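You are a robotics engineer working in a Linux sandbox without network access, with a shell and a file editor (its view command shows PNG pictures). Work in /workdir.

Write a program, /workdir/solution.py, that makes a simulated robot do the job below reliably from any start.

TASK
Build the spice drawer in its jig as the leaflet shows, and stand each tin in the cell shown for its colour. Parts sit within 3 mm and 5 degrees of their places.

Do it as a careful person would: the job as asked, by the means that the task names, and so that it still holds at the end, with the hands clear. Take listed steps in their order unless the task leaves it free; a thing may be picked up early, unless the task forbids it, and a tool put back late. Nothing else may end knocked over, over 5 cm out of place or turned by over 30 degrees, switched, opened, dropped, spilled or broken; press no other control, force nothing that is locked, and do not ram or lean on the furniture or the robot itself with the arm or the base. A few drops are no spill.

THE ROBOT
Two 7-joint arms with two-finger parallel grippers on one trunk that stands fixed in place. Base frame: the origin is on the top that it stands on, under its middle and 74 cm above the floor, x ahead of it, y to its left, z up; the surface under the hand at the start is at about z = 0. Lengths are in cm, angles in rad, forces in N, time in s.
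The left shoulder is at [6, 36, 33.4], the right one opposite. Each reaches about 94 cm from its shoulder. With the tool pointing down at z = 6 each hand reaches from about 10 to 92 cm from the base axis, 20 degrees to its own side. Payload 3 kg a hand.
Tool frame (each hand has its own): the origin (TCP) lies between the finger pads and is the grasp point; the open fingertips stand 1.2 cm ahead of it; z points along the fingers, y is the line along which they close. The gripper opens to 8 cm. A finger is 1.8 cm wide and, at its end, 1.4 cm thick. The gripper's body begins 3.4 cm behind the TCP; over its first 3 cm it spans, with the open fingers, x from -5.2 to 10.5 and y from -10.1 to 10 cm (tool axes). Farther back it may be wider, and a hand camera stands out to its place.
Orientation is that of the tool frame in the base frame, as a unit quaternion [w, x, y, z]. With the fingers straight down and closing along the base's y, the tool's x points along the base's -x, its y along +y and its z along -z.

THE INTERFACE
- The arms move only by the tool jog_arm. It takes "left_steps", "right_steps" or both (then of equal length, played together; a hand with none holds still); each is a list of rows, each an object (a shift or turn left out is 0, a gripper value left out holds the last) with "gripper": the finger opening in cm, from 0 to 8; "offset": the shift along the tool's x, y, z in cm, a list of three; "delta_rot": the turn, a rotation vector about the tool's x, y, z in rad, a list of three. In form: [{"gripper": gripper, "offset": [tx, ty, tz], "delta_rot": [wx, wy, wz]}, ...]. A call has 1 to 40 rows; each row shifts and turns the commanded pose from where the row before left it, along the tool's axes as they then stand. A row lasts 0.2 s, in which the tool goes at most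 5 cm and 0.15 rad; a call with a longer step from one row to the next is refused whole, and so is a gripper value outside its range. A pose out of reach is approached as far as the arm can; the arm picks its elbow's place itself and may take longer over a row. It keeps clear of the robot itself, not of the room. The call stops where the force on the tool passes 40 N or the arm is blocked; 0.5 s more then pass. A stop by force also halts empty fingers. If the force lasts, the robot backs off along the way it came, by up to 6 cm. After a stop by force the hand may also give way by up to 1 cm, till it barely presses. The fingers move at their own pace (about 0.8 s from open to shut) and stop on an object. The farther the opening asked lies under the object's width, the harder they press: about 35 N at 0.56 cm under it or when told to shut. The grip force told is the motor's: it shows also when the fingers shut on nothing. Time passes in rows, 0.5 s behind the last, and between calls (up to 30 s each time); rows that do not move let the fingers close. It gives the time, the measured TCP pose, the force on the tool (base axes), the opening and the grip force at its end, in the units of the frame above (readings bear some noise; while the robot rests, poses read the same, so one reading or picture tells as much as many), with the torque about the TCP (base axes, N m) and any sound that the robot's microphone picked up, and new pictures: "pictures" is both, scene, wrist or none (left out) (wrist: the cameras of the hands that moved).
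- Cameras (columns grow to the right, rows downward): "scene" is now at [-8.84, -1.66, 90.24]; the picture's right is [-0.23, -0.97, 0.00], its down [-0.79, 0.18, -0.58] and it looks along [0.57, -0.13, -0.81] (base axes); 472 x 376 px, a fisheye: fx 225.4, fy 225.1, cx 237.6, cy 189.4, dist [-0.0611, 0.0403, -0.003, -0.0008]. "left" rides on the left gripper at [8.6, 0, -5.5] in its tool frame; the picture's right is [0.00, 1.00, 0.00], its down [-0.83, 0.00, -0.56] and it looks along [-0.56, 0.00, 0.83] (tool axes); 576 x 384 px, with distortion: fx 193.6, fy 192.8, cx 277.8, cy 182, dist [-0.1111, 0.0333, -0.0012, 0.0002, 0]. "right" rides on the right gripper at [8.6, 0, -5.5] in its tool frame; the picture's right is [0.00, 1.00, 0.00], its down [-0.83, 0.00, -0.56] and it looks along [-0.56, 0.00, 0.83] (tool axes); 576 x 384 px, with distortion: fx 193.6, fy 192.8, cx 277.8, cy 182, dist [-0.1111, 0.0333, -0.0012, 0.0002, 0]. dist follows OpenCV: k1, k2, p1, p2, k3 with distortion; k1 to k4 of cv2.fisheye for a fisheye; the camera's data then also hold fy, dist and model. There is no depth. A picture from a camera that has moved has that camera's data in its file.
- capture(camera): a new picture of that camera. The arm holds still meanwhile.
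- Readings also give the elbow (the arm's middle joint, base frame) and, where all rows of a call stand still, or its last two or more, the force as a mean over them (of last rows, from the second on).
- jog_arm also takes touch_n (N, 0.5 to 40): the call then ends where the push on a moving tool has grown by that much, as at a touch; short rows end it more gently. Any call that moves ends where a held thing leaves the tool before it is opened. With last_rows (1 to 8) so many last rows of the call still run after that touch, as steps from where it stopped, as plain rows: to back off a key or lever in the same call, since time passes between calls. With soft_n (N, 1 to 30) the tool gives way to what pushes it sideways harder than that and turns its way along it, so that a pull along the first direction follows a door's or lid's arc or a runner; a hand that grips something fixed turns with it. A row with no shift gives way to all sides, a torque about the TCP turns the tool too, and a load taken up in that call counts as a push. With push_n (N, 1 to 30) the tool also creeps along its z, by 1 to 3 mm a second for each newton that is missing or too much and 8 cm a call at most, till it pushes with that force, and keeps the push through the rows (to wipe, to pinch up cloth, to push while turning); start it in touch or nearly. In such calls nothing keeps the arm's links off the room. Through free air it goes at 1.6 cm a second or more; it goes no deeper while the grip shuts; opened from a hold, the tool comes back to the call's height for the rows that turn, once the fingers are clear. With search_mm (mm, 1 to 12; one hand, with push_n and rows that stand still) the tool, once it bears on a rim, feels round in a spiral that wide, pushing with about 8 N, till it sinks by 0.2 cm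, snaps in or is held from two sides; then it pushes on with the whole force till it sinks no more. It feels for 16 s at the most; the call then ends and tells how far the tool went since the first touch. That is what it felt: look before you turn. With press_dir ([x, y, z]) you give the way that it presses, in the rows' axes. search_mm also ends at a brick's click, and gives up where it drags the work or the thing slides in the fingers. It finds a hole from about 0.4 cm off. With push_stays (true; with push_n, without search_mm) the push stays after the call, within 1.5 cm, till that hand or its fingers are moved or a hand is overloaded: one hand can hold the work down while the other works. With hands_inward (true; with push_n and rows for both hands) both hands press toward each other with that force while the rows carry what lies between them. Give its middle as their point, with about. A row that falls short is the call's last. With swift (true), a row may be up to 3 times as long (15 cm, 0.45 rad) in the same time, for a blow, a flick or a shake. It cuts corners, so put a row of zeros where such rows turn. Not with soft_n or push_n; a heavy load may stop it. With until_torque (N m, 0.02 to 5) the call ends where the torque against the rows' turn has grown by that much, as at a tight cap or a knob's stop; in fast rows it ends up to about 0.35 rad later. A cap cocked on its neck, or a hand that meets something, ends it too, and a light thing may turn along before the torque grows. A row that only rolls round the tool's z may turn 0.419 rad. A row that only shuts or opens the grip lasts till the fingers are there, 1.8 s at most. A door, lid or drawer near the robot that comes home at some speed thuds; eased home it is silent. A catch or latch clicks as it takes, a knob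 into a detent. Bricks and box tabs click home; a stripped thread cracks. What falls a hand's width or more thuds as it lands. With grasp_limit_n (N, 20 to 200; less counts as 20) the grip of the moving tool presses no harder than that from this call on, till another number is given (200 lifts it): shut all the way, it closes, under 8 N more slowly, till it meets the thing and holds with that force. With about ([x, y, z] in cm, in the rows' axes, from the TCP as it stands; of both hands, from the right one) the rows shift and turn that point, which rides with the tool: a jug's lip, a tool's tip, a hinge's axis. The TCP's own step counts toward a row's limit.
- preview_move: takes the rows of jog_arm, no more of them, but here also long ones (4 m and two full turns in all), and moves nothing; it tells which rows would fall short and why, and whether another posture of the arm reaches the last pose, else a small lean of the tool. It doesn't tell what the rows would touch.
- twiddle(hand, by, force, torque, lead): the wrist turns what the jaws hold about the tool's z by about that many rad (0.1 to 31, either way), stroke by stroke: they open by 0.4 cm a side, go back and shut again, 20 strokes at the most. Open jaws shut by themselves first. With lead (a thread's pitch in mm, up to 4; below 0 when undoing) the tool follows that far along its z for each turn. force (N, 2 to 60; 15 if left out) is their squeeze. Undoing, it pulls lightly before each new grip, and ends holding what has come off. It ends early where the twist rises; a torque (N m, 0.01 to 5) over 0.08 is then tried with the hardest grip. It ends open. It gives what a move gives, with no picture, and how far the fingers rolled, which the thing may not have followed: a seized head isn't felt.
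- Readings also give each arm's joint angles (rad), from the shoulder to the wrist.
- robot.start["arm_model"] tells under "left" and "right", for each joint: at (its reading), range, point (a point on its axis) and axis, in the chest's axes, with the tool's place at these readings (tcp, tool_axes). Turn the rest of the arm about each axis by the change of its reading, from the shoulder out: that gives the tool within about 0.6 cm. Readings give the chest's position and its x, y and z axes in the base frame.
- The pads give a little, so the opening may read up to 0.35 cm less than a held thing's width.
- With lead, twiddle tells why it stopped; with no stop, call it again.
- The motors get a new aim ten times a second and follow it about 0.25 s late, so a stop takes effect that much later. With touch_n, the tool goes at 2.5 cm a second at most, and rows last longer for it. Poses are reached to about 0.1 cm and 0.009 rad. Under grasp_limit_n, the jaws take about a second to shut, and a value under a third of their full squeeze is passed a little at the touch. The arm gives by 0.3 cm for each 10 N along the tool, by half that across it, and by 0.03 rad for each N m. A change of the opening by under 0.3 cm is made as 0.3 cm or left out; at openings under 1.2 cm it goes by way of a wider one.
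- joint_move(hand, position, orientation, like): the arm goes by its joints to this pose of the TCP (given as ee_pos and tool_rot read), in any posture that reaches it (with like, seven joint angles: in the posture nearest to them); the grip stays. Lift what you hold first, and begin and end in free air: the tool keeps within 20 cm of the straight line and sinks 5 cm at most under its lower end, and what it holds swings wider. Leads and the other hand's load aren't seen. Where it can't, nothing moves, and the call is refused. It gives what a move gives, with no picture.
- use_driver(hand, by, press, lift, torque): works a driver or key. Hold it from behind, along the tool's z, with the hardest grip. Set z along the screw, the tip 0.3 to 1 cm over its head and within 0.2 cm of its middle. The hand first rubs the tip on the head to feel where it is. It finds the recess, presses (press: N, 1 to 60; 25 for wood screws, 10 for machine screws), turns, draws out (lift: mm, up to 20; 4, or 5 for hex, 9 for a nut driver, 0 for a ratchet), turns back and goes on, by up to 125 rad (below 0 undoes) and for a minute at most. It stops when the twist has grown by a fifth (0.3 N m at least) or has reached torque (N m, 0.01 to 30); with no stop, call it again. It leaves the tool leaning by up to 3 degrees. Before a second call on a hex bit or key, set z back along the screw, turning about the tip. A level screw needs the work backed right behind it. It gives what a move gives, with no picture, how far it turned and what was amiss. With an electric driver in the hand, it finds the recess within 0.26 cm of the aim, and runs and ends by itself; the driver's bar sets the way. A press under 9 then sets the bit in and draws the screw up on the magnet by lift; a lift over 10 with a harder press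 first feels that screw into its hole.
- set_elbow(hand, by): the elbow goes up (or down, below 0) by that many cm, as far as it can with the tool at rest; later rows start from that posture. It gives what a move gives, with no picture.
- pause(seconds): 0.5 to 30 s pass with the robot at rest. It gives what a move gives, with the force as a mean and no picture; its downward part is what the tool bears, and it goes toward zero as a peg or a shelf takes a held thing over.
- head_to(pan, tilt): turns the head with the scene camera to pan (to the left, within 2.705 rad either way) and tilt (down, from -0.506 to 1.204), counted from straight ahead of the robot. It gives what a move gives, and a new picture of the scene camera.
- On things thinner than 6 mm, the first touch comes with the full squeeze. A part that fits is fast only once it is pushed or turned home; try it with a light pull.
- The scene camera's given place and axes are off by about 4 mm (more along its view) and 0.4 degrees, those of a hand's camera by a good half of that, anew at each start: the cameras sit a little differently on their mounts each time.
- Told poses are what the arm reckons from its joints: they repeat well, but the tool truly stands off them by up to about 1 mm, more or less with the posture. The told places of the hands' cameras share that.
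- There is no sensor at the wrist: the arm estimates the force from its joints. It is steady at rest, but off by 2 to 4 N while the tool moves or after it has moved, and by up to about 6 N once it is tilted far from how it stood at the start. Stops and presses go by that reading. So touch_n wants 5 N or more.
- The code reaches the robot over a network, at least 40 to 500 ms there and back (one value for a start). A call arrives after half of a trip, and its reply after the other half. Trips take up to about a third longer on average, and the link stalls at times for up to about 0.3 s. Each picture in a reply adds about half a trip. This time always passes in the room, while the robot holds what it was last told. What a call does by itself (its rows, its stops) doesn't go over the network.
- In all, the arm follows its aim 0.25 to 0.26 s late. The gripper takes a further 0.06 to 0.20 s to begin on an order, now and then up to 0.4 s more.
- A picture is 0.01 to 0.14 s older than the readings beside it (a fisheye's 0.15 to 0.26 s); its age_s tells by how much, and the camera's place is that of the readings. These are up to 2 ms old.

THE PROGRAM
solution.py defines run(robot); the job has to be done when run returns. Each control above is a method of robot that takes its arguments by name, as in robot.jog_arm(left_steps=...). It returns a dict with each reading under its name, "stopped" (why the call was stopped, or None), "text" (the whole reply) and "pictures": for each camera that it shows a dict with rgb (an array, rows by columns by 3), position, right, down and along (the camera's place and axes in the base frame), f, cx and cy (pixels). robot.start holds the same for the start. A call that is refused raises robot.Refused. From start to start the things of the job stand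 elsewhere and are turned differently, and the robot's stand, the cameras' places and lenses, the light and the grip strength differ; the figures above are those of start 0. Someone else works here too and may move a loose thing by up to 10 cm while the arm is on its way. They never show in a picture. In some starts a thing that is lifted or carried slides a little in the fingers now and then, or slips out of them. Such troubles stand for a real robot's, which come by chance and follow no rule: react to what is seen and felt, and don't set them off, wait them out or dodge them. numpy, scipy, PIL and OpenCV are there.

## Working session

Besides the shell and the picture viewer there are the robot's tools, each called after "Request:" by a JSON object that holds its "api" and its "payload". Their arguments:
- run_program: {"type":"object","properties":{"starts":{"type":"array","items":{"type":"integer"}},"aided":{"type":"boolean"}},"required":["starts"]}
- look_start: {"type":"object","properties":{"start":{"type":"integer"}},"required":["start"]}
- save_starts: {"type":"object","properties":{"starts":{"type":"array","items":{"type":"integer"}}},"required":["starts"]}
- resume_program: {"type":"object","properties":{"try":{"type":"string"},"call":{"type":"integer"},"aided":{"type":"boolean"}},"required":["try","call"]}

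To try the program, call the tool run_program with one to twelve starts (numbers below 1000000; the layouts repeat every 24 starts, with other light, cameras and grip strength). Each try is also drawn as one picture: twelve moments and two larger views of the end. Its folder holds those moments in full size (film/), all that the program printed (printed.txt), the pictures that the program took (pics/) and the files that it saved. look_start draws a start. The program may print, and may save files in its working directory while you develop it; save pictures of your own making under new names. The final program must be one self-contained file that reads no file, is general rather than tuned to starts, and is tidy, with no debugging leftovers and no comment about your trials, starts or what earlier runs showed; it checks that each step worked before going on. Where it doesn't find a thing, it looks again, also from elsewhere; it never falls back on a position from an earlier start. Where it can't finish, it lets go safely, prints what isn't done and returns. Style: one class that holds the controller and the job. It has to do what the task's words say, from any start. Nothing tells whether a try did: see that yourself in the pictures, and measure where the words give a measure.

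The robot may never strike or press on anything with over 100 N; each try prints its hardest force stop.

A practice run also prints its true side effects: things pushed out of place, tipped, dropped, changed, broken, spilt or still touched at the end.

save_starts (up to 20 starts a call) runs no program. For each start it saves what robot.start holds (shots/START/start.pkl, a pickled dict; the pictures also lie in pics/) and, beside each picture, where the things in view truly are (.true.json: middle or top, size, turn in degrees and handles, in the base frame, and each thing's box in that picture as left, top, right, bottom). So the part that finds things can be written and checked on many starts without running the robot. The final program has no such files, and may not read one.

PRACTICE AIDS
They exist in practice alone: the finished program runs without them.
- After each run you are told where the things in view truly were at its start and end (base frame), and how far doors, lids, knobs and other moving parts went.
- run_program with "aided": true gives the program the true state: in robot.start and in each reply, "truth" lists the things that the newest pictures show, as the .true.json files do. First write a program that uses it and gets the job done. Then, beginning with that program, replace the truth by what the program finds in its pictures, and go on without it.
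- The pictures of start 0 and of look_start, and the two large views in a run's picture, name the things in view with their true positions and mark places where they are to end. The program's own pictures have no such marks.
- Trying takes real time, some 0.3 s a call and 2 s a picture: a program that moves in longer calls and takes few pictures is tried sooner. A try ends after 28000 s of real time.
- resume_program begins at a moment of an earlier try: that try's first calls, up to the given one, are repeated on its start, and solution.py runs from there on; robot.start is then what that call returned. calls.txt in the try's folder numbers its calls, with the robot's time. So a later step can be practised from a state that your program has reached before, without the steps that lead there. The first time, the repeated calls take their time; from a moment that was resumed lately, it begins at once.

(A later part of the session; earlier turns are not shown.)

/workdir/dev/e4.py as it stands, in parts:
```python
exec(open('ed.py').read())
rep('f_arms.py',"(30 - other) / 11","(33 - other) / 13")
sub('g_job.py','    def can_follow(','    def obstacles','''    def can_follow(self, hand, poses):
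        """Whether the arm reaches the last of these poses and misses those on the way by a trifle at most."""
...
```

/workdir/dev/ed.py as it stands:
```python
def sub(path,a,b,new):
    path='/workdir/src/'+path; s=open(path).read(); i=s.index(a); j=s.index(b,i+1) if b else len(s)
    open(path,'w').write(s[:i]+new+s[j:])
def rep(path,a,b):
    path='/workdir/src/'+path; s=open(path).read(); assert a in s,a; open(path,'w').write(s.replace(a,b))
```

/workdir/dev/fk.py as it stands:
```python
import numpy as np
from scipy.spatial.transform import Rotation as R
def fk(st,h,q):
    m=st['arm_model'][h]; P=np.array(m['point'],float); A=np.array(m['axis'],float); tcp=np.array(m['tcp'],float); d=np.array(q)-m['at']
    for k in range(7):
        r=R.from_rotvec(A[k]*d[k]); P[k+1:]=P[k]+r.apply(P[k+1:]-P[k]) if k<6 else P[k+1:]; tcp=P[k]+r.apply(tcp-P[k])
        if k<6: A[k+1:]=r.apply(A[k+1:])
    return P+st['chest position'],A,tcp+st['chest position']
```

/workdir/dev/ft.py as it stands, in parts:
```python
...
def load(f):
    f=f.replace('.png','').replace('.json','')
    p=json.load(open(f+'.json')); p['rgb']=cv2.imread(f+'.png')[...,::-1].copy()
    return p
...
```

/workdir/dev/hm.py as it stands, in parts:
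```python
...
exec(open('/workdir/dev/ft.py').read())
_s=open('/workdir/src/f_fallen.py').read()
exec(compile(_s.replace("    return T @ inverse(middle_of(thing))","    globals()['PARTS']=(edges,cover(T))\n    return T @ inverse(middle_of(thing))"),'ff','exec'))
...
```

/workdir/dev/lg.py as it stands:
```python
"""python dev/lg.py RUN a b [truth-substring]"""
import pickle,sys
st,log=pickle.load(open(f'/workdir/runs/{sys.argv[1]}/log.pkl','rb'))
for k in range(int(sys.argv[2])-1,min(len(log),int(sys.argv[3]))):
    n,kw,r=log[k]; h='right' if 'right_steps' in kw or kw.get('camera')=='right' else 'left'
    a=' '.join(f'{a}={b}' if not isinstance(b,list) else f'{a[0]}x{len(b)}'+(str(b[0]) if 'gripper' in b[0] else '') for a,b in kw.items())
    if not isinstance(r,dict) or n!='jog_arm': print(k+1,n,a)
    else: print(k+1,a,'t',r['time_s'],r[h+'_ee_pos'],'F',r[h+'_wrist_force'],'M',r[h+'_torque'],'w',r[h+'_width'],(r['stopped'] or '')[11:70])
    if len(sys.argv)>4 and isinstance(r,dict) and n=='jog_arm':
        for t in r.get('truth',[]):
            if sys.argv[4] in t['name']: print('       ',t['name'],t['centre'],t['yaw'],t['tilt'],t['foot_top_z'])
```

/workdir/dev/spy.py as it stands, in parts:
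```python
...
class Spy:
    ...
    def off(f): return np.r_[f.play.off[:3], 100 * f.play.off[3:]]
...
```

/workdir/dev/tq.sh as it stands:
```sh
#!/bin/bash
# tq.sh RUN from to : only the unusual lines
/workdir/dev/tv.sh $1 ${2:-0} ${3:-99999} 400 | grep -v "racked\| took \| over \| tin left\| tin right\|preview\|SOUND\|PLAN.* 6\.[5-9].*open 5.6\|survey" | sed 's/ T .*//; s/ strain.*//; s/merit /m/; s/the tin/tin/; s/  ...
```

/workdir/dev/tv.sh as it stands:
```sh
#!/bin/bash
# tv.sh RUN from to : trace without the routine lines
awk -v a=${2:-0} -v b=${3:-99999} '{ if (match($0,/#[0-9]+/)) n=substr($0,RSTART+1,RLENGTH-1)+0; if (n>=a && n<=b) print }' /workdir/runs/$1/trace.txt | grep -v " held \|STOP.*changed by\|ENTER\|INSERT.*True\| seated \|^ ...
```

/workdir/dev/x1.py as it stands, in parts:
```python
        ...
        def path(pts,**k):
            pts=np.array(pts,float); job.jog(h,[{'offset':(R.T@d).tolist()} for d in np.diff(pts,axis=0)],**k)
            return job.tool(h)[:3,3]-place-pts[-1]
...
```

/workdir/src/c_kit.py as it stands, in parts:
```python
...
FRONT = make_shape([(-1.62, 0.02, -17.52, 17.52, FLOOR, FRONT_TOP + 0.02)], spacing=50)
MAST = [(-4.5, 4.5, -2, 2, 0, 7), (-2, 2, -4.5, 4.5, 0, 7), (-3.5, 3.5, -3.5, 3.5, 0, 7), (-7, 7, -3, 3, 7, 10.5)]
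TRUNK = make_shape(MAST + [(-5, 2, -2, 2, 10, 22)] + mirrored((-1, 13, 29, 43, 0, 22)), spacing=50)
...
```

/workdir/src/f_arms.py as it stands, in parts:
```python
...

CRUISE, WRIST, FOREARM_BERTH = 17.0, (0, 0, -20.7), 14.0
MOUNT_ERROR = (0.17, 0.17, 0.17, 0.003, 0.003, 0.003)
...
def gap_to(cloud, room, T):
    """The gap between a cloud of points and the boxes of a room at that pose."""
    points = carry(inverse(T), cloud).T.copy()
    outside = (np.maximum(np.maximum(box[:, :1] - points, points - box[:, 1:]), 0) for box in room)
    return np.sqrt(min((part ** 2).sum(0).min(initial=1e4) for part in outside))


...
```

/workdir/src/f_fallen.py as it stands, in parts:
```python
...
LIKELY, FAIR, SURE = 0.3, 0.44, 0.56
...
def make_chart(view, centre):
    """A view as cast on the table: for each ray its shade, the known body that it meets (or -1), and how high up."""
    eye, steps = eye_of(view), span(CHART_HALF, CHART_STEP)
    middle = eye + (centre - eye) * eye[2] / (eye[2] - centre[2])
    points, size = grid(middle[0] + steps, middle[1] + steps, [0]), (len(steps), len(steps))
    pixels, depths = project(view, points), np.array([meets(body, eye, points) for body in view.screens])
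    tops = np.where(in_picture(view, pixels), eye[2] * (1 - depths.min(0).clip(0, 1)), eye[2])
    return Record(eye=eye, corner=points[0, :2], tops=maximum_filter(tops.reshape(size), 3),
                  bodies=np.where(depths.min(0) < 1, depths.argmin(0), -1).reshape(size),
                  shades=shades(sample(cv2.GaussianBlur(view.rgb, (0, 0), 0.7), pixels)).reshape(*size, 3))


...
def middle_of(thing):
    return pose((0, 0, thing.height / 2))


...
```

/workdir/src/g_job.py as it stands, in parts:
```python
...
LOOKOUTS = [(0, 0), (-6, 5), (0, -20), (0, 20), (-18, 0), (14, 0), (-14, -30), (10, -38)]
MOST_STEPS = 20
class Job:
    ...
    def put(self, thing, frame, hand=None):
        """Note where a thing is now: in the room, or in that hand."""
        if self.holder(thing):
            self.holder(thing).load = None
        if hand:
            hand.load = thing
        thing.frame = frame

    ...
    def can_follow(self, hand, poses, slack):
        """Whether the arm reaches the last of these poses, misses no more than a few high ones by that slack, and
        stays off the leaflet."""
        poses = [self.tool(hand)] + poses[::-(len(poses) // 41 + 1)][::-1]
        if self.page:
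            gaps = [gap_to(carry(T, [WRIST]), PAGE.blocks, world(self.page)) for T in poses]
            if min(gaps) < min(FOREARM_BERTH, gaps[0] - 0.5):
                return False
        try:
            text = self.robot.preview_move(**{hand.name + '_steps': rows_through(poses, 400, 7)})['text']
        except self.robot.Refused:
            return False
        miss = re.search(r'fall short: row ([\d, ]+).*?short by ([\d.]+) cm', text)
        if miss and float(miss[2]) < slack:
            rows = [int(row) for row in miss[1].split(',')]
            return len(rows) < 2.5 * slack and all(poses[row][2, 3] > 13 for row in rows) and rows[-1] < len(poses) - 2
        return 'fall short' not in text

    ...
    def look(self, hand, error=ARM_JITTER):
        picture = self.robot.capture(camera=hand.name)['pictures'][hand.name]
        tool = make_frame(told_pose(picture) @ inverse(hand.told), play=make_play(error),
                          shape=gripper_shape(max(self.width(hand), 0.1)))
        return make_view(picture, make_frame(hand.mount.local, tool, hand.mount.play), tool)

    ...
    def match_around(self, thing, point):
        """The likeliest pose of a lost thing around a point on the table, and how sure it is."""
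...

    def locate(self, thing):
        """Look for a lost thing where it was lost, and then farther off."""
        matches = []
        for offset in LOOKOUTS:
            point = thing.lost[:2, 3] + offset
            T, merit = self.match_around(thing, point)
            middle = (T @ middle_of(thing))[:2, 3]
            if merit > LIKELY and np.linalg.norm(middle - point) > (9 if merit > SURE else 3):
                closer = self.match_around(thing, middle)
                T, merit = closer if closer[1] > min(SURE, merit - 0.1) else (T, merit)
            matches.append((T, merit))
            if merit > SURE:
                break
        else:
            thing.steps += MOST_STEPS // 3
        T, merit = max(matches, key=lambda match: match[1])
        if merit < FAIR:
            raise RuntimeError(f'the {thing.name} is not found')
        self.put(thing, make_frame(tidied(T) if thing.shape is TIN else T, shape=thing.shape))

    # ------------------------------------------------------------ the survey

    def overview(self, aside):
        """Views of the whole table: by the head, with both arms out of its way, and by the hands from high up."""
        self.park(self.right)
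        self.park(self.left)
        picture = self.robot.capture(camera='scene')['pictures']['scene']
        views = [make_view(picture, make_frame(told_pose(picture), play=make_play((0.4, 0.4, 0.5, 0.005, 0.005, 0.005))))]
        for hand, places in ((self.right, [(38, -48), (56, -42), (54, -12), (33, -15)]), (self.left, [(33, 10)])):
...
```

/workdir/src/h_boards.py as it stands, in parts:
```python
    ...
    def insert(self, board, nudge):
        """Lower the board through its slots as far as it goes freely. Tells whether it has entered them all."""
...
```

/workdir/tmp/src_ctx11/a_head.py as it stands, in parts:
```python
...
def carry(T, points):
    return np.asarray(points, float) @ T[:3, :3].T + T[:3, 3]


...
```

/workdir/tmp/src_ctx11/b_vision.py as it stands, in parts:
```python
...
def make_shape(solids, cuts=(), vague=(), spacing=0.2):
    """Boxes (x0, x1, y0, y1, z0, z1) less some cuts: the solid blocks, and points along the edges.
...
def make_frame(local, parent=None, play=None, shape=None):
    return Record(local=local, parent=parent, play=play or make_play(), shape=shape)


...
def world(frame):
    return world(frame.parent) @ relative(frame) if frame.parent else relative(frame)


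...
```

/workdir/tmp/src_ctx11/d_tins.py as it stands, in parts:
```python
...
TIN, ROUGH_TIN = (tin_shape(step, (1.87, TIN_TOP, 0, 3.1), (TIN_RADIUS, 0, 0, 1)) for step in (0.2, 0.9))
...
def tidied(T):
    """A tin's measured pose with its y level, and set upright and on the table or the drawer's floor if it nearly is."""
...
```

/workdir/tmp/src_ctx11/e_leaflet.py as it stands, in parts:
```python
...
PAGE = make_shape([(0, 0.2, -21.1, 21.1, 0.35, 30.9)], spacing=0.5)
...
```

Request:
{"api": "run_program", "payload": {"starts": [76,77,82,84,85,86], "aided": true}}

```text
start 76: the program ran to its end; ended at 2562 s after 1402 calls; force stops 1, the hardest at 40 N; side effects: none; picture: runs/041_start76/film.png
truly, at the start (base frame, cm): drawer side middle [37.1, 28.5, 3.2], turned 0.0 degrees; drawer side middle [37.1, 32.2, 3.2], turned 0.0 degrees; drawer back middle [37.5, 35.9, 3.2], turned 0.0 degrees; long divider middle [37.5, 39.6, 2.4], turned 0.0 degrees; long divider middle [37.5, 43.3, 2.4], turned 0.0 degrees; short divider middle [29.0, 47.0, 2.4], turned 0.0 degrees; short divider middle [29.0, 50.7, 2.4], turned 0.0 degrees; short divider middle [45.9, 47.0, 2.4], turned 0.0 degrees; short divider middle [45.9, 50.7, 2.4], turned 0.0 degrees; paprika tin middle [43.0, -38.4, 3.5], turned 115.0 degrees; sage tin middle [7.8, -14.3, 3.5], turned 70.0 degrees; turmeric tin middle [19.9, 13.1, 3.5], turned -162.0 degrees; pepper tin middle [43.1, -27.4, 3.5], turned -135.0 degrees; mace tin middle [31.5, -27.1, 3.5], turned 11.0 degrees; juniper tin middle [23.1, -28.5, 3.5], turned 91.0 degrees; salt tin middle [52.0, -32.1, 3.5], turned 9.0 degrees
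truly, at the end (base frame, cm): drawer side middle [39.7, 22.3, 3.4], turned 0.0 degrees; drawer side middle [39.7, -8.3, 3.4], turned 0.0 degrees; drawer back middle [47.7, 6.9, 3.4], turned -90.0 degrees; long divider middle [41.4, 7.0, 2.6], turned -90.0 degrees; long divider middle [35.4, 7.0, 2.6], turned -90.0 degrees; short divider middle [40.8, 10.0, 2.6], turned -1.0 degrees; short divider middle [40.8, 16.0, 2.6], turned 0.0 degrees; short divider middle [40.8, -2.0, 2.6], turned 0.0 degrees; short divider middle [40.8, 4.0, 2.6], turned 0.0 degrees; paprika tin middle [44.4, 19.0, 4.3], turned 175.0 degrees; sage tin middle [44.3, 13.1, 4.3], turned 135.0 degrees; turmeric tin middle [44.4, 7.0, 4.3], turned -113.0 degrees; pepper tin middle [44.3, 1.0, 4.3], turned -155.0 degrees; mace tin middle [44.4, -5.0, 4.3], turned -123.0 degrees; juniper tin middle [38.4, 19.0, 4.3], turned 140.0 degrees; salt tin middle [38.3, 7.1, 4.3], turned 30.0 degrees
END|9|10|cpu 409||21 troubles

start 77: the program ran to its end; ended at 1735 s after 1005 calls; force stops 0; side effects: none; picture: runs/041_start77/film.png
truly, at the start (base frame, cm): drawer side middle [37.1, 23.5, 3.2], turned 0.0 degrees; drawer side middle [37.1, 27.2, 3.2], turned 0.0 degrees; drawer back middle [37.5, 30.9, 3.2], turned 0.0 degrees; long divider middle [37.5, 34.6, 2.4], turned 0.0 degrees; long divider middle [37.5, 38.3, 2.4], turned 0.0 degrees; short divider middle [29.0, 42.0, 2.4], turned 0.0 degrees; short divider middle [29.0, 45.7, 2.4], turned 0.0 degrees; short divider middle [45.9, 42.0, 2.4], turned 0.0 degrees; short divider middle [45.9, 45.7, 2.4], turned 0.0 degrees; paprika tin middle [24.6, -23.5, 3.5], turned 174.0 degrees; sage tin middle [50.2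, -25.2, 3.5], turned -146.0 degrees; turmeric tin middle [18.3, -37.5, 3.5], turned -5.0 degrees; pepper tin middle [7.1, -12.6, 3.5], turned -89.0 degrees; mace tin middle [25.2, -36.3, 3.5], turned -158.0 degrees; juniper tin middle [40.1, -43.1, 3.5], turned 139.0 degrees; salt tin middle [38.9, -19.9, 3.5], turned -80.0 degrees
truly, at the end (base frame, cm): drawer side middle [39.6, 17.4, 3.4], turned 0.0 degrees; drawer side middle [39.6, -13.3, 3.4], turned 0.0 degrees; drawer back middle [47.6, 1.9, 3.4], turned -90.0 degrees; long divider middle [41.3, 2.0, 2.6], turned -90.0 degrees; long divider middle [35.3, 2.2, 2.6], turned -90.0 degrees; short divider middle [40.7, 5.1, 2.6], turned -1.0 degrees; short divider middle [40.7, 11.1, 2.6], turned -1.0 degrees; short divider middle [40.7, -6.9, 2.6], turned -1.0 degrees; short divider middle [40.7, -0.9, 2.6], turned -1.0 degrees; paprika tin middle [44.4, 14.2, 4.3], turned 134.0 degrees; sage tin middle [44.3, 8.1, 4.3], turned -43.0 degrees; turmeric tin middle [44.5, 2.2, 4.3], turned -58.0 degrees; pepper tin middle [44.3, -4.1, 4.3], turned -77.0 degrees; mace tin middle [44.4, -10.0, 4.3], turned 27.0 degrees; juniper tin middle [38.4, 14.1, 4.3], turned -112.0 degrees; salt tin middle [38.3, 8.2, 4.3], turned -46.0 degrees
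END|9|10|cpu 340||11 troubles

start 82: the program ran to its end; ended at 1441 s after 793 calls; force stops 0; side effects: none; picture: runs/041_start82/film.png
truly, at the start (base frame, cm): drawer side middle [37.1, 28.5, 3.2], turned 0.0 degrees; drawer side middle [37.1, 32.2, 3.2], turned 0.0 degrees; drawer back middle [37.5, 35.9, 3.2], turned 0.0 degrees; long divider middle [37.5, 39.6, 2.4], turned 0.0 degrees; long divider middle [37.5, 43.3, 2.4], turned 0.0 degrees; short divider middle [29.0, 47.0, 2.4], turned 0.0 degrees; short divider middle [29.0, 50.7, 2.4], turned 0.0 degrees; short divider middle [45.9, 47.0, 2.4], turned 0.0 degrees; short divider middle [45.9, 50.7, 2.4], turned 0.0 degrees; paprika tin middle [16.7, -5.0, 3.5], turned 65.0 degrees; sage tin middle [32.8, -17.9, 3.5], turned 70.0 degrees; turmeric tin middle [28.7, -28.0, 3.5], turned 130.0 degrees; pepper tin middle [54.1, -35.3, 3.5], turned 65.0 degrees; mace tin middle [40.3, -25.3, 3.5], turned -84.0 degrees; juniper tin middle [53.7, -25.1, 3.5], turned -30.0 degrees; salt tin middle [18.5, 9.1, 3.5], turned 61.0 degrees
truly, at the end (base frame, cm): drawer side middle [39.5, 22.4, 3.4], turned 0.0 degrees; drawer side middle [39.6, -8.3, 3.4], turned 0.0 degrees; drawer back middle [47.6, 7.0, 3.4], turned -90.0 degrees; long divider middle [41.2, 7.0, 2.6], turned -90.0 degrees; long divider middle [35.2, 7.0, 2.6], turned -90.0 degrees; short divider middle [40.6, 10.0, 2.6], turned 0.0 degrees; short divider middle [40.6, 15.9, 2.6], turned 0.0 degrees; short divider middle [40.7, -2.0, 2.6], turned 0.0 degrees; short divider middle [40.6, 4.0, 2.6], turned 0.0 degrees; paprika tin middle [44.1, 19.0, 4.3], turned 24.0 degrees; sage tin middle [44.2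, 13.0, 4.3], turned 130.0 degrees; turmeric tin middle [44.3, 7.1, 4.3], turned 50.0 degrees; pepper tin middle [44.2, 0.9, 4.3], turned 106.0 degrees; mace tin middle [44.1, -5.0, 4.3], turned -64.0 degrees; juniper tin middle [38.2, 19.0, 4.3], turned 20.0 degrees; salt tin middle [38.1, 12.9, 4.3], turned 158.0 degrees
END|9|10|cpu 199||7 troubles

start 84: the program ran to its end; ended at 1654 s after 940 calls; force stops 0; side effects: none; picture: runs/041_start84/film.png
truly, at the start (base frame, cm): drawer side middle [37.1, 28.5, 3.2], turned 0.0 degrees; drawer side middle [37.1, 32.2, 3.2], turned 0.0 degrees; drawer back middle [37.5, 35.9, 3.2], turned 0.0 degrees; long divider middle [37.5, 39.6, 2.4], turned 0.0 degrees; long divider middle [37.5, 43.3, 2.4], turned 0.0 degrees; short divider middle [29.0, 47.0, 2.4], turned 0.0 degrees; short divider middle [29.0, 50.7, 2.4], turned 0.0 degrees; short divider middle [45.9, 47.0, 2.4], turned 0.0 degrees; short divider middle [45.9, 50.7, 2.4], turned 0.0 degrees; paprika tin middle [16.1, -22.3, 3.5], turned -163.0 degrees; sage tin middle [42.1, -40.0, 3.5], turned -134.0 degrees; turmeric tin middle [19.5, 18.4, 3.5], turned 59.0 degrees; pepper tin middle [16.6, -12.7, 3.5], turned 171.0 degrees; mace tin middle [32.7, -34.7, 3.5], turned -99.0 degrees; juniper tin middle [41.5, -19.4, 3.5], turned 114.0 degrees; salt tin middle [50.7, -25.0, 3.5], turned -130.0 degrees
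truly, at the end (base frame, cm): drawer side middle [39.5, 22.3, 3.4], turned 0.0 degrees; drawer side middle [39.6, -8.4, 3.4], turned 0.0 degrees; drawer back middle [47.5, 6.9, 3.4], turned -90.0 degrees; long divider middle [41.2, 6.9, 2.6], turned -90.0 degrees; long divider middle [35.2, 6.9, 2.6], turned -90.0 degrees; short divider middle [40.6, 9.9, 2.6], turned 0.0 degrees; short divider middle [40.7, -2.1, 2.6], turned 0.0 degrees; short divider middle [40.6, 3.9, 2.6], turned 0.0 degrees; paprika tin middle [44.3, 18.8, 4.3], turned -103.0 degrees; sage tin middle [44.0, 13.1, 4.3], turned -90.0 degrees; turmeric tin middle [44.3, 6.9, 4.3], turned -22.0 degrees; pepper tin middle [44.1, 1.0, 4.3], turned -149.0 degrees; mace tin middle [44.4, -5.2, 4.3], turned 36.0 degrees; juniper tin middle [38.2, 18.9, 4.3], turned 155.0 degrees; salt tin middle [38.2, 13.3, 4.3], turned -78.0 degrees; cloves tin middle [38.0, 7.6, 5.5], turned 48.0 degrees
END|9|9|cpu 356||10 troubles|GIVEUP tin for cell 8

start 85: the program ran to its end; ended at 1629 s after 973 calls; force stops 4, the hardest at 48 N; side effects: none; picture: runs/041_start85/film.png
truly, at the start (base frame, cm): drawer side middle [37.1, 18.5, 3.2], turned 0.0 degrees; drawer side middle [37.1, 22.2, 3.2], turned 0.0 degrees; drawer back middle [37.5, 25.9, 3.2], turned 0.0 degrees; long divider middle [37.5, 29.6, 2.4], turned 0.0 degrees; long divider middle [37.5, 33.3, 2.4], turned 0.0 degrees; short divider middle [29.0, 37.0, 2.4], turned 0.0 degrees; short divider middle [29.0, 40.7, 2.4], turned 0.0 degrees; short divider middle [45.9, 37.0, 2.4], turned 0.0 degrees; short divider middle [45.9, 40.7, 2.4], turned 0.0 degrees; paprika tin middle [20.0, -35.8, 3.5], turned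 -86.0 degrees; sage tin middle [35.4, -37.6, 3.5], turned 59.0 degrees; turmeric tin middle [14.6, 4.8, 3.5], turned 145.0 degrees; pepper tin middle [62.4, -43.7, 3.5], turned -58.0 degrees; mace tin middle [33.2, -26.6, 3.5], turned -36.0 degrees; juniper tin middle [45.2, -26.7, 3.5], turned -141.0 degrees; salt tin middle [21.4, -26.7, 3.5], turned -1.0 degrees
truly, at the end (base frame, cm): drawer side middle [39.5, 12.4, 3.4], turned 0.0 degrees; drawer side middle [39.5, -18.3, 3.4], turned 0.0 degrees; drawer back middle [47.5, -2.9, 3.4], turned -90.0 degrees; long divider middle [41.2, -3.0, 2.6], turned -90.0 degrees; long divider middle [35.2, -3.1, 2.6], turned -90.0 degrees; short divider middle [40.7, 0.0, 2.6], turned 1.0 degrees; short divider middle [40.7, -12.0, 2.6], turned 1.0 degrees; short divider middle [40.6, -6.0, 2.6], turned 1.0 degrees; paprika tin middle [44.2, 9.0, 4.3], turned -33.0 degrees; sage tin middle [44.3, 3.2, 4.3], turned 99.0 degrees; turmeric tin middle [44.3, -3.0, 4.3], turned 97.0 degrees; pepper tin middle [44.3, -8.9, 4.3], turned 105.0 degrees; mace tin middle [44.2, -15.0, 4.3], turned -17.0 degrees; juniper tin middle [38.2, -3.3, 4.3], turned 75.0 degrees; salt tin middle [38.2, 2.9, 4.3], turned 84.0 degrees; cloves tin middle [44.0, -41.0, 3.5], turned -136.0 degrees
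END|9|8|cpu 299||15 troubles|GIVEUP tin for cell 6|GIVEUP tin for cell 8

start 86: the program ran to its end; ended at 1561 s after 873 calls; force stops 0; side effects: none; picture: runs/041_start86/film.png
truly, at the start (base frame, cm): drawer side middle [37.1, 18.5, 3.2], turned 0.0 degrees; drawer side middle [37.1, 22.2, 3.2], turned 0.0 degrees; drawer back middle [37.5, 25.9, 3.2], turned 0.0 degrees; long divider middle [37.5, 29.6, 2.4], turned 0.0 degrees; long divider middle [37.5, 33.3, 2.4], turned 0.0 degrees; short divider middle [29.0, 37.0, 2.4], turned 0.0 degrees; short divider middle [29.0, 40.7, 2.4], turned 0.0 degrees; short divider middle [45.9, 37.0, 2.4], turned 0.0 degrees; short divider middle [45.9, 40.7, 2.4], turned 0.0 degrees; paprika tin middle [44.3, -50.6, 3.5], turned 136.0 degrees; sage tin middle [57.0, -29.0, 3.5], turned -116.0 degrees; turmeric tin middle [20.7, -41.0, 3.5], turned -89.0 degrees; pepper tin middle [35.3, -49.4, 3.5], turned -137.0 degrees; mace tin middle [35.4, -26.6, 3.5], turned -92.0 degrees; juniper tin middle [43.3, -29.1, 3.5], turned -40.0 degrees; salt tin middle [39.0, -38.7, 3.5], turned -51.0 degrees
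truly, at the end (base frame, cm): drawer side middle [39.6, 12.3, 3.4], turned 0.0 degrees; drawer side middle [39.7, -18.3, 3.4], turned 0.0 degrees; drawer back middle [47.6, -3.0, 3.4], turned -90.0 degrees; long divider middle [41.3, -3.0, 2.6], turned -90.0 degrees; long divider middle [35.3, -3.0, 2.6], turned -90.0 degrees; short divider middle [40.7, 0.0, 2.6], turned 0.0 degrees; short divider middle [40.7, -12.0, 2.6], turned 0.0 degrees; short divider middle [40.7, -6.0, 2.6], turned 0.0 degrees; paprika tin middle [44.2, 9.0, 4.3], turned -154.0 degrees; sage tin middle [44.4, 3.1, 4.3], turned -1.0 degrees; turmeric tin middle [44.3, -3.0, 4.3], turned -7.0 degrees; pepper tin middle [44.2, -9.0, 4.3], turned 170.0 degrees; mace tin middle [44.4, -14.9, 4.3], turned -64.0 degrees; juniper tin middle [38.2, 9.1, 4.3], turned 2.0 degrees; salt tin middle [38.2, 3.1, 4.3], turned -65.0 degrees; cloves tin middle [38.3, -2.8, 4.3], turned -95.0 degrees
END|9|10|cpu 289||8 troubles
```

```bash
cd /workdir && dev/tq.sh 041_start76 380 1402 120 | head -90
```

```text
#391 MATCH short 2 [48.69 42.55] m0.78 [47.79 43.78 2.24] t 90
#394 PLAN short 2 [47.82 45.58 2.25] left [42.49 0.18 3.22 -0.2 0.01 0.] open 5.0
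 #410 PASSED right 0.61
 #422 PASSED left [38.45 9.99 27.26] pitch 0.7
 #430 PUT BACK [45.79 50.73 0.72]
 #486 STOP stopped in row 8 (left hand): the force on the tool passed its limit at 40 N (the readings are from after the
#488 TROUBLE the short 3 sticks in its lane m0.68
 #561 slip True [-0.1 0. 0.02] tcp [42.99 15.99 4.71] 
#607 TROUBLE tin2 has slipped out of the fingers m0.59
#619 MATCH tin2 [12.8 -14.02] m0.81 [11.82 -19.06 2.25] t 91
#624 PLAN tin2 [9.67 -16.36 2.32] left [55.23 -1.46 4.32 -1.01 0.17 -0.02] open 7.7
#633 TROUBLE tin2 has slipped out of the fingers m0.71
#648 MATCH tin2 [20.6 -11.25] m0.83 [21.87 -10.9 2.26] t 91
#651 PLAN tin2 [22.11 -7.46 2.31] right [29.66 1.01 4.36 2.07 0. -0.01] open 7.7
#663 TROUBLE tin2 lies on the table and may have rolled m0.68
#676 MATCH tin2 [42.92 -42.33] m0.85 [41.6 -39.05 2.4] t 93
#679 PLAN tin2 [42.79 -42.28 2.56] right [35.9 -0.1 3.02 2.03 -0.05 -0.17] open 6.4
 #695 PASSED TIN to left 3.72
#724 DROP tin3 [24.78 5.28 16.56]
#726 TROUBLE tin3 has slipped out of the fingers m0.59
#739 MATCH tin3 [25.75 3.55] m0.79 [20.41 5.88 2.46] t 90
#742 PLAN tin3 [23.86 5.92 2.45] left [34.19 -1.08 3.03 -2.05 -0.3 0.] open 5.4
 #760 PASSED TIN to right 3.7
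#787 DROP tin4 [45.93 -15.88 16.45]
#789 TROUBLE tin4 has slipped out of the fingers m0.50
#802 MATCH tin4 [45.88 -15.92] m0.72 [47.87 -24.33 2.16] t 91
#805 PLAN tin4 [46.24 -21.29 2.2] right [42.93 0.32 2.64 1.74 -0.69 -0.17] open 5.4
#817 TROUBLE tin4 lies on the table and may have rolled m0.58
#830 MATCH tin4 [40.62 -37.72] m0.68 [39.59 -40.98 2.23] t 93
#833 PLAN tin4 [41.29 -37.98 2.42] right [32.96 -0.24 2.06 1.3 0.38 0.] open 5.6
#870 DROP tin5 [43.46 -8.12 16.57]
#872 TROUBLE tin5 has slipped out of the fingers m0.64
#885 MATCH tin5 [43.45 -8.07] m0.82 [41.7 -17.49 2.26] t 91
#898 MATCH tin5 [41.7 -17.49] m0.85 [41.71 -17.53 2.28] t 91
#903 PLAN tin5 [41.37 -14.1 2.34] left [63.8 -0.98 2.89 -0.5 -0.02 0.] open 6.4
#910 TROUBLE tin5 has slipped out of the fingers m0.68
#925 MATCH tin5 [41.61 -14.14] m0.85 [33.82 -16.02 2.3] t 90
#932 PLAN tin5 [33.51 -12.59 2.33] left [58.46 -1.07 2.89 -0.41 -0.01 -0.17] open 6.4
 #950 PASSED TIN to right 3.7
#1012 DROP tin7 [39.33 -22.54 16.41]
#1014 TROUBLE tin7 has slipped out of the fingers m0.68
#1027 MATCH tin7 [39.31 -22.59] m0.81 [38.32 -32.31 2.23] t 91
#1040 MATCH tin7 [38.32 -32.31] m0.85 [38.33 -32.31 2.28] t 89
#1048 PLAN tin7 [40.11 -29.36 2.24] left [75.15 -1.12 2.86 -0.99 0.01 0.17] open 6.4
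 #1066 PASSED TIN to right 3.72
#1088 DROP tin8 [15.72 -15.43 24.49]
#1090 TROUBLE tin8 has slipped out of the fingers m0.65
#1106 MATCH tin8 [15.67 -15.42] m0.79 [16.68 -22.17 2.24] t 91
#1111 PLAN tin8 [16.19 -18.76 2.27] left [59.18 -1.38 2.76 -1.62 0.52 -0.01] open 8.0
#1125 TROUBLE tin8 lies on the table and may have rolled m0.59
#1141 MATCH tin8 [36.36 -27.13] m0.69 [38.28 12.84 4.36] t 3
#1156 MATCH tin8 [38.28 12.84] m0.25 [27.03 -19.8 2.87] t 78
#1159 PLAN tin8 [38.28 12.84 0.8] left [39.74 -0.62 7.4 -0.42 0. 0.] open 4.6
#1181 DROP tin9 [26.75 -7.29 16.51]
#1183 TROUBLE tin9 has slipped out of the fingers m0.67
#1199 MATCH tin9 [28.68 -7.89] m0.78 [23.82 -9.28 2.26] t 92
#1202 PLAN tin9 [27.22 -8.72 2.36] right [32.33 0.98 2.82 2.32 -0.38 0.17] open 5.4
#1212 TROUBLE tin9 does not come down on its place m0.71
#1219 TROUBLE tin9 lies on the table and may have rolled m0.71
#1232 MATCH tin9 [39.32 -38.49] m0.79 [42.5 -37.31 2.23] t 89
#1235 PLAN tin9 [39.52 -39.04 2.14] right [35.97 -0.05 2.81 0.57 0.03 0.] open 6.4
 #1251 PASSED TIN to left 3.74
#1278 DROP tin10 [29.04 3.79 24.57]
#1280 TROUBLE tin10 has slipped out of the fingers m0.56
#1293 MATCH tin10 [29.06 3.78] m0.76 [6.49 -5.04 2.3] t 91
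#1318 MATCH tin10 [6.49 -5.04] m0.76 [6.53 -5.11 2.38] t 91
#1321 PLAN tin10 [7.15 -1.72 2.47] left [41.51 -1.52 3.73 1.34 -0.87 0.03] open 8.0
#1331 TROUBLE tin10 does not come down on its place m0.66
#1338 TROUBLE tin10 lies on the table and may have rolled m0.66
#1354 MATCH tin10 [39.48 -20.95] m0.82 [35.87 -22.18 2.28] t 91
#1357 PLAN tin10 [39.32 -22.24 2.33] right [33.48 0.42 2.89 2.7 -0.01 0.] open 6.4
 #1373 PASSED TIN to left 3.72
```

```bash
cd /workdir && dev/tq.sh 041_start84 700 940 120 | head -40; echo -----; dev/tq.sh 041_start85 540 973 130 | head -60
```

```text
#702 MATCH tin8 [32.17 12.01] m0.38 [37.62 7.58 3.9] t 153
#715 MATCH tin8 [37.62 7.58] m0.31 [37.47 8.1 4.77] t 156
#730 MATCH tin8 [38.17 -12.99] m0.50 [38. 6.79 4.32] t 133
#745 MATCH tin8 [38. 6.79] m0.35 [37.1 7.76 4.76] t 31
#758 MATCH tin8 [38.17 27.01] m0.14 [61.33 21.99 2.81] t 96
#768 MATCH tin8 [20.17 7.01] m0.37 [36.87 7.75 3.88] t 131
#781 MATCH tin8 [36.87 7.75] m0.33 [37.2 8.04 3.92] t 149
#794 MATCH tin8 [52.17 7.01] m0.23 [60.59 11.44 3.26] t 101
#809 MATCH tin8 [24.17 -22.99] m0.16 [10.9 -22.92 11.04] t 84
#822 MATCH tin8 [48.17 -30.99] m0.08 [61.31 -2.28 1.96] t 100
#822 TROUBLE tin8 is where no hand can take it m0.04
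#822 GIVEUP tin8
#834 DROP tin9 [37.08 -15.01 16.53]
#836 TROUBLE tin9 has slipped out of the fingers m0.65
#851 MATCH tin9 [37.03 -15.02] m0.77 [40.37 -21.19 2.17] t 90
#854 PLAN tin9 [38.21 -18.5 2.19] right [37.05 0.46 2.77 -1.35 -0. -0.17] open 6.4
 #870 PASSED TIN to left 3.7
#890 DROP tin10 [39.21 -16. 16.5]
#892 TROUBLE tin10 has slipped out of the fingers m0.61
#908 MATCH tin10 [39.21 -16.11] m0.80 [44.65 -15.22 2.22] t 89
#911 PLAN tin10 [41.81 -17.19 2.18] right [43.23 0.49 2.81 0.12 0.01 0.17] open 6.4
 #927 PASSED TIN to left 3.7
-----
#584 DROP tin6 [40.01 5.74 16.41]
#586 TROUBLE tin6 has slipped out of the fingers m0.68
#601 MATCH tin6 [40.01 5.65] m0.71 [37.82 -3.25 4.29] t 177
#617 MATCH tin6 [37.82 -3.25] m0.79 [37.82 -3.12 4.14] t 176
#617 TROUBLE tin6 is where no hand can take it m0.25
#630 MATCH tin6 [37.89 -3.36] m0.79 [37.75 -3.22 4.11] t 177
#630 TROUBLE tin6 is where no hand can take it m0.28
#643 MATCH tin6 [37.9 -3.35] m0.76 [37.81 -3.32 4.15] t 179
#643 TROUBLE tin6 is where no hand can take it m0.30
#656 MATCH tin6 [37.88 -3.32] m0.76 [37.77 -3.22 4.14] t 177
#656 TROUBLE tin6 is where no hand can take it m0.24
#656 GIVEUP tin6
#665 DROP tin7 [28.08 -19.37 24.5]
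#667 TROUBLE tin7 has slipped out of the fingers m0.68
#680 MATCH tin7 [28.1 -19.38] m0.10 [59.87 3.31 12.68] t 97
#693 MATCH tin7 [22.1 -14.38] m0.80 [24.9 -22.62 3.45] t 0
#731 DROP tin8 [43.77 -16.78 16.37]
#733 TROUBLE tin8 has slipped out of the fingers m0.60
#746 MATCH tin8 [43.74 -16.83] m0.74 [39.11 -24.64 2.23] t 91
#759 MATCH tin8 [39.11 -24.64] m0.69 [39.1 -24.64 2.16] t 92
#762 PLAN tin8 [39.97 -21.31 2.31] right [33.34 0.25 2.02 1.06 0.36 0.] open 5.6
 #787 STOP stopped in row 3 (right hand): the force on the tool passed its limit at 48 N (the readings are from after the [38.36, 
#788 TROUBLE tin8 does not come down on its place m0.55
 #793 STOP stopped in row 9 (right hand): the force on the tool passed its limit at 40 N (the readings are from after the [41.89, 
 #808 STOP stopped in row 2 (right hand): the force on the tool passed its limit at 40 N (the readings are from after the [38.32, 
#809 TROUBLE tin8 does not come down on its place m0.63
 #829 STOP stopped in row 2 (right hand): the force on the tool passed its limit at 40 N (the readings are from after the [38.19, 
#830 TROUBLE tin8 does not come down on its place m0.53
#837 GIVEUP tin8
#870 DROP tin10 [10.29 -13.04 16.97]
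#872 TROUBLE tin10 has slipped out of the fingers m0.54
#882 MATCH tin10 [10.25 -13.05] m0.81 [2.14 -11.01 2.29] t 88
#893 PLAN tin10 [5.37 -12.22 2.15] left [47.85 -1.61 2.66 1.25 -0.74 0.] open 6.4
 #906 STOP stopped in row 8 (left hand): the arm was blocked (forearm on something outside); the commanded pose is now th [47.81, 
#908 TROUBLE tin10 lies on the table and may have rolled m0.60
#927 MATCH tin10 [47.1 -30.26] m0.84 [48.97 -31.92 2.27] t 90
#930 PLAN tin10 [46.78 -29.25 2.26] right [42.1 0.13 2.86 -1.02 0. 0.] open 6.4
 #946 PASSED TIN to left 3.72
```

```bash
cd /workdir && awk '/#137[3-9]|#13[89][0-9]|#140[0-9]/' runs/041_start76/trace.txt | cut -c1-170; grep -n "#11[4-7][0-9]" runs/041_start76/trace.txt | cut -c1-190; python dev/lg.py 041_start76 482 488 | cut -c1-190; python dev/lg.py 041_start85 900 908 | cut -c1-190; python - <<'EOF'
import pickle,sys,numpy as np; sys.path.insert(0,'dev')
from fk import fk
st,log=pickle.load(open('runs/041_start85/log.pkl','rb'))
for k in (905,906):
    r=log[k-1][2]
    if 'left_joint angles' in r: print(k,r['left_joint angles'],fk(st,'left',r['left_joint angles'])[0].round(1).tolist())
EOF
```

```text
  #1373 PASSED TIN to left 3.72 T short d [40.8, 4.0, 2.6] y0.0 t0 [0.8, 4.4]
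  #1377 over [38.37 -4.99  0.8 ] [52.24 -0.9  13.9  -0.49  0.    0.  ]
  #1381 STOP stopped in row 10 (left hand): the force on the tool changed by as much as was asked; the commanded pose now l [38.41, -5.1, 7.26] [-0.6, 2.8, 0.7]
  #1384 tin left [38.56 -5.1   0.85] moved [ 0.17 -0.12] merit 0.47 inJ [ 0.14 -0.11] T drawer  [39.7, -8.3, 3.4] y0.0 t180 [0.8, 6.0]
  #1387 took left w 3.7 tool in thing [ -0.01   0.     6.57   0.   314.16   0.  ]
  #1391 tin left [38.59 -4.99  0.84] moved [0.17 0.  ] merit 0.47 inJ [0.18 0.01] T drawer  [39.7, -8.3, 3.4] y0.0 t180 [0.8, 6.0]
  #1394 took left w 3.7 tool in thing [  0.02   0.     6.66   0.   314.16   0.  ]
  #1398 tin left [38.54 -5.06  0.81] moved [ 0.13 -0.07] merit 0.52 inJ [ 0.14 -0.06] T drawer  [39.7, -8.3, 3.4] y0.0 t180 [0.8, 6.0]
311:#1141 MATCH tin for cell 8 [ 36.36 -27.13] merit 0.69 [38.28 12.84  4.36] yaw -65 tilt 3 T salt ti [38.3, 13.0, 4.3] y40.0 t0 [0.8, 7.7]
312:#1156 MATCH tin for cell 8 [38.28 12.84] merit 0.25 [ 27.03 -19.8    2.87] yaw 93 tilt 78 T drawer  [39.7, -8.3, 3.4] y0.0 t180 [0.8, 6.0]
313:#1159 PLAN tin for cell 8 [38.28 12.84  0.8 ] left [39.74 -0.62  7.4  -0.42  0.    0.  ] open 4.6 strain 0.00 1
314:  #1160 tin left [38.41 12.93  0.82] moved [0.13 0.09] merit 0.66 inJ  T salt ti [38.3, 13.0, 4.3] y40.0 t0 [0.8, 7.7]
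315:  #1163 took left w 3.7 tool in thing [ -0.03   0.     6.59   0.   314.16   0.  ]
316:  #1165 over [38.26  6.94  0.79] [43.48 -0.73 14.   -0.49  0.   -0.  ]
317:  #1169 STOP stopped in row 9 (left hand): the force on the tool changed by as much as was asked; the commanded pose now li [38.37, 7.03, 7.4] [-0.4, 1.1, 2.0]
318:  #1172 tin left [38.43  7.02  0.81] moved [ 0.09 -0.04] merit 0.53 inJ [0.08 0.02] T salt ti [38.3, 7.1, 4.3] y30.0 t0 [0.8, 7.7]
319:#1175 PLAN tin for cell 9 [ 25.41 -15.87  -0.  ] left [55.4  -1.21  6.81  1.21 -0.3   0.  ] open 5.6 strain 0.12 1
320:  #1176 tin left [ 26.14 -15.68   0.01] moved [0.73 0.19] merit 0.67 inJ  T drawer  [39.7, -8.3, 3.4] y0.0 t180 [0.8, 6.0]
321:  #1179 took left w 3.7 tool in thing [  -0.01    0.      6.8    -0.   -284.16   -0.  ]
482 capture camera=left
483 lx5 touch_n=10 t 860.4 [34.33, 47.17, 6.03] F [0.6, 0.6, 0.9] M [-0.14, -0.14, 0.26] w 1.99 
484 lx5 touch_n=10 t 862.0 [34.34, 47.15, 3.63] F [0.9, 0.0, 1.6] M [-0.1, 0.02, 0.25] w 1.99 
485 lx1{'gripper': 0.0} t 863.3 [34.32, 47.15, 3.64] F [1.0, 0.5, 1.8] M [-0.02, -0.03, 0.25] w 0.55 
486 lx9 touch_n=15 t 865.4 [37.06, 47.08, 3.65] F [0.5, 0.2, 0.1] M [-0.04, -0.05, 0.32] w 0.55 row 8 (left hand): the force on the tool passed its limit a
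487 lx1{'gripper': 2.0} t 866.5 [37.06, 47.08, 3.65] F [0.5, 0.2, 0.0] M [-0.05, -0.06, 0.31] w 1.95 
488 lx3 t 867.8 [37.05, 47.07, 7.63] F [0.8, 0.0, 0.3] M [-0.02, -0.02, 0.19] w 1.95 
900 lx9 t 1476.9 [4.02, -11.78, 7.57] F [-0.6, 0.8, 0.1] M [-0.1, -0.22, -0.06] w 4.51 
901 preview_move lx22
902 lx40 t 1486.0 [47.07, -29.9, 16.5] F [0.4, 1.3, -0.6] M [-0.01, -0.17, 0.0] w 4.51 
903 lx3 t 1487.1 [47.72, -30.57, 9.14] F [0.2, 1.2, 0.1] M [0.05, 0.05, 0.0] w 4.51 
904 lx3 t 1488.3 [47.64, -30.61, 8.61] F [0.0, -0.7, -0.8] M [0.04, 0.02, 0.24] w 4.51 
905 lx10 touch_n=10 t 1490.8 [47.63, -30.65, 3.81] F [0.2, -0.1, 0.9] M [0.13, -0.07, 0.04] w 4.51 
906 lx11 touch_n=7 t 1492.9 [47.81, -31.09, 3.62] F [0.9, 1.0, -0.3] M [-0.12, -0.07, -0.13] w 4.51 row 8 (left hand): the arm was blocked (forearm on somethin
907 lx1{'gripper': 6.3999999999999995} t 1494.1 [47.81, -31.09, 3.63] F [1.5, 1.0, 1.4] M [-0.02, -0.08, -0.19] w 6.41 
908 lx4 t 1495.5 [47.85, -31.02, 8.51] F [-0.4, 0.0, 0.6] M [0.01, -0.11, 0.05] w 6.41 
905 [0.51, 1.164, 0.588, 1.372, -1.759, 0.344, -1.805] [[6.0, 36.0, 33.4], [6.0, 36.0, 33.4], [31.3, 21.8, 45.9], [31.5, 16.5, 39.6], [44.6, -13.8, 18.3], [44.6, -13.8, 18.3], [43.5, -25.7, 11.4]]
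906 [0.52, 1.18, 0.581, 1.344, -1.777, 0.332, -1.78] [[6.0, 36.0, 33.4], [6.0, 36.0, 33.4], [31.4, 21.5, 45.4], [31.4, 16.2, 39.1], [44.9, -14.0, 17.9], [44.9, -14.0, 17.9], [43.7, -26.0, 11.1]]
```

```bash
cd /workdir/dev && python - <<'EOF'
from ed import *
rep('f_fallen.py',"tops=maximum_filter(tops.reshape(size), 3),","tops=maximum_filter(tops.reshape(size), 3, mode='constant', cval=eye[2]),")
sub('g_job.py','    def locate(self, thing):','    # ------------------------------------------------------------ the survey','''    def locate(self, thing):
        """Look for a lost thing where it was lost, and then farther off. A far or doubtful find gets a closer look."""
        matches = []
        for offset in LOOKOUTS:
            point = thing.lost[:2, 3] + offset
            T, merit = self.match_around(thing, point)
            middle = (T @ middle_of(thing))[:2, 3]
            if merit > LIKELY and np.linalg.norm(middle - point) > (9 if merit > SURE else 3):
                closer, again = self.match_around(thing, middle)
                agrees = np.linalg.norm((closer @ middle_of(thing))[:2, 3] - middle) < 2
                if again > (min(SURE, merit) if agrees else 0):
                    T, merit = closer, again
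            matches.append((T, merit))
            if merit > SURE:
                break
        else:
            thing.steps += MOST_STEPS // 3
        T, merit = max(matches, key=lambda match: match[1])
        if merit < FAIR:
            raise RuntimeError(f'the {thing.name} is not found')
        self.put(thing, make_frame(tidied(T) if thing.shape is TIN else T, shape=thing.shape))

''')
rep('g_job.py','''        stays off the leaflet."""''','''        keeps its wrist off the leaflet and the drawer."""''')
rep('g_job.py','''        if self.page:
            gaps = [gap_to(carry(T, [WRIST]), PAGE.blocks, world(self.page)) for T in poses]
            if min(gaps) < min(FOREARM_BERTH, gaps[0] - 0.5):
                return False
''','''        for frame, blocks, berth in ((self.page, PAGE.blocks, 14), (self.jig, FULL_DRAWER.blocks, 12.5)):
            gaps = [gap_to(carry(T, [WRIST]), blocks, world(frame)) if frame else berth for T in poses]
            if min(gaps) < min(berth, gaps[0] - 0.5):
                return False
''')
rep('f_arms.py','CRUISE, WRIST, FOREARM_BERTH = 17.0, (0, 0, -20.7), 14.0','CRUISE, WRIST = 17.0, (0, 0, -20.7)')
rep('c_kit.py',"MAST = [","FULL_DRAWER = make_shape([(-2, 18, -16, 16, 0, 7.8)], spacing=50)\nMAST = [")
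EOF
cd /workdir && ./mk.sh dev/spy.py dev/drops.py dev/chaos_b.py; grep -n FOREARM src/*.py
```

```text
(no output)
```

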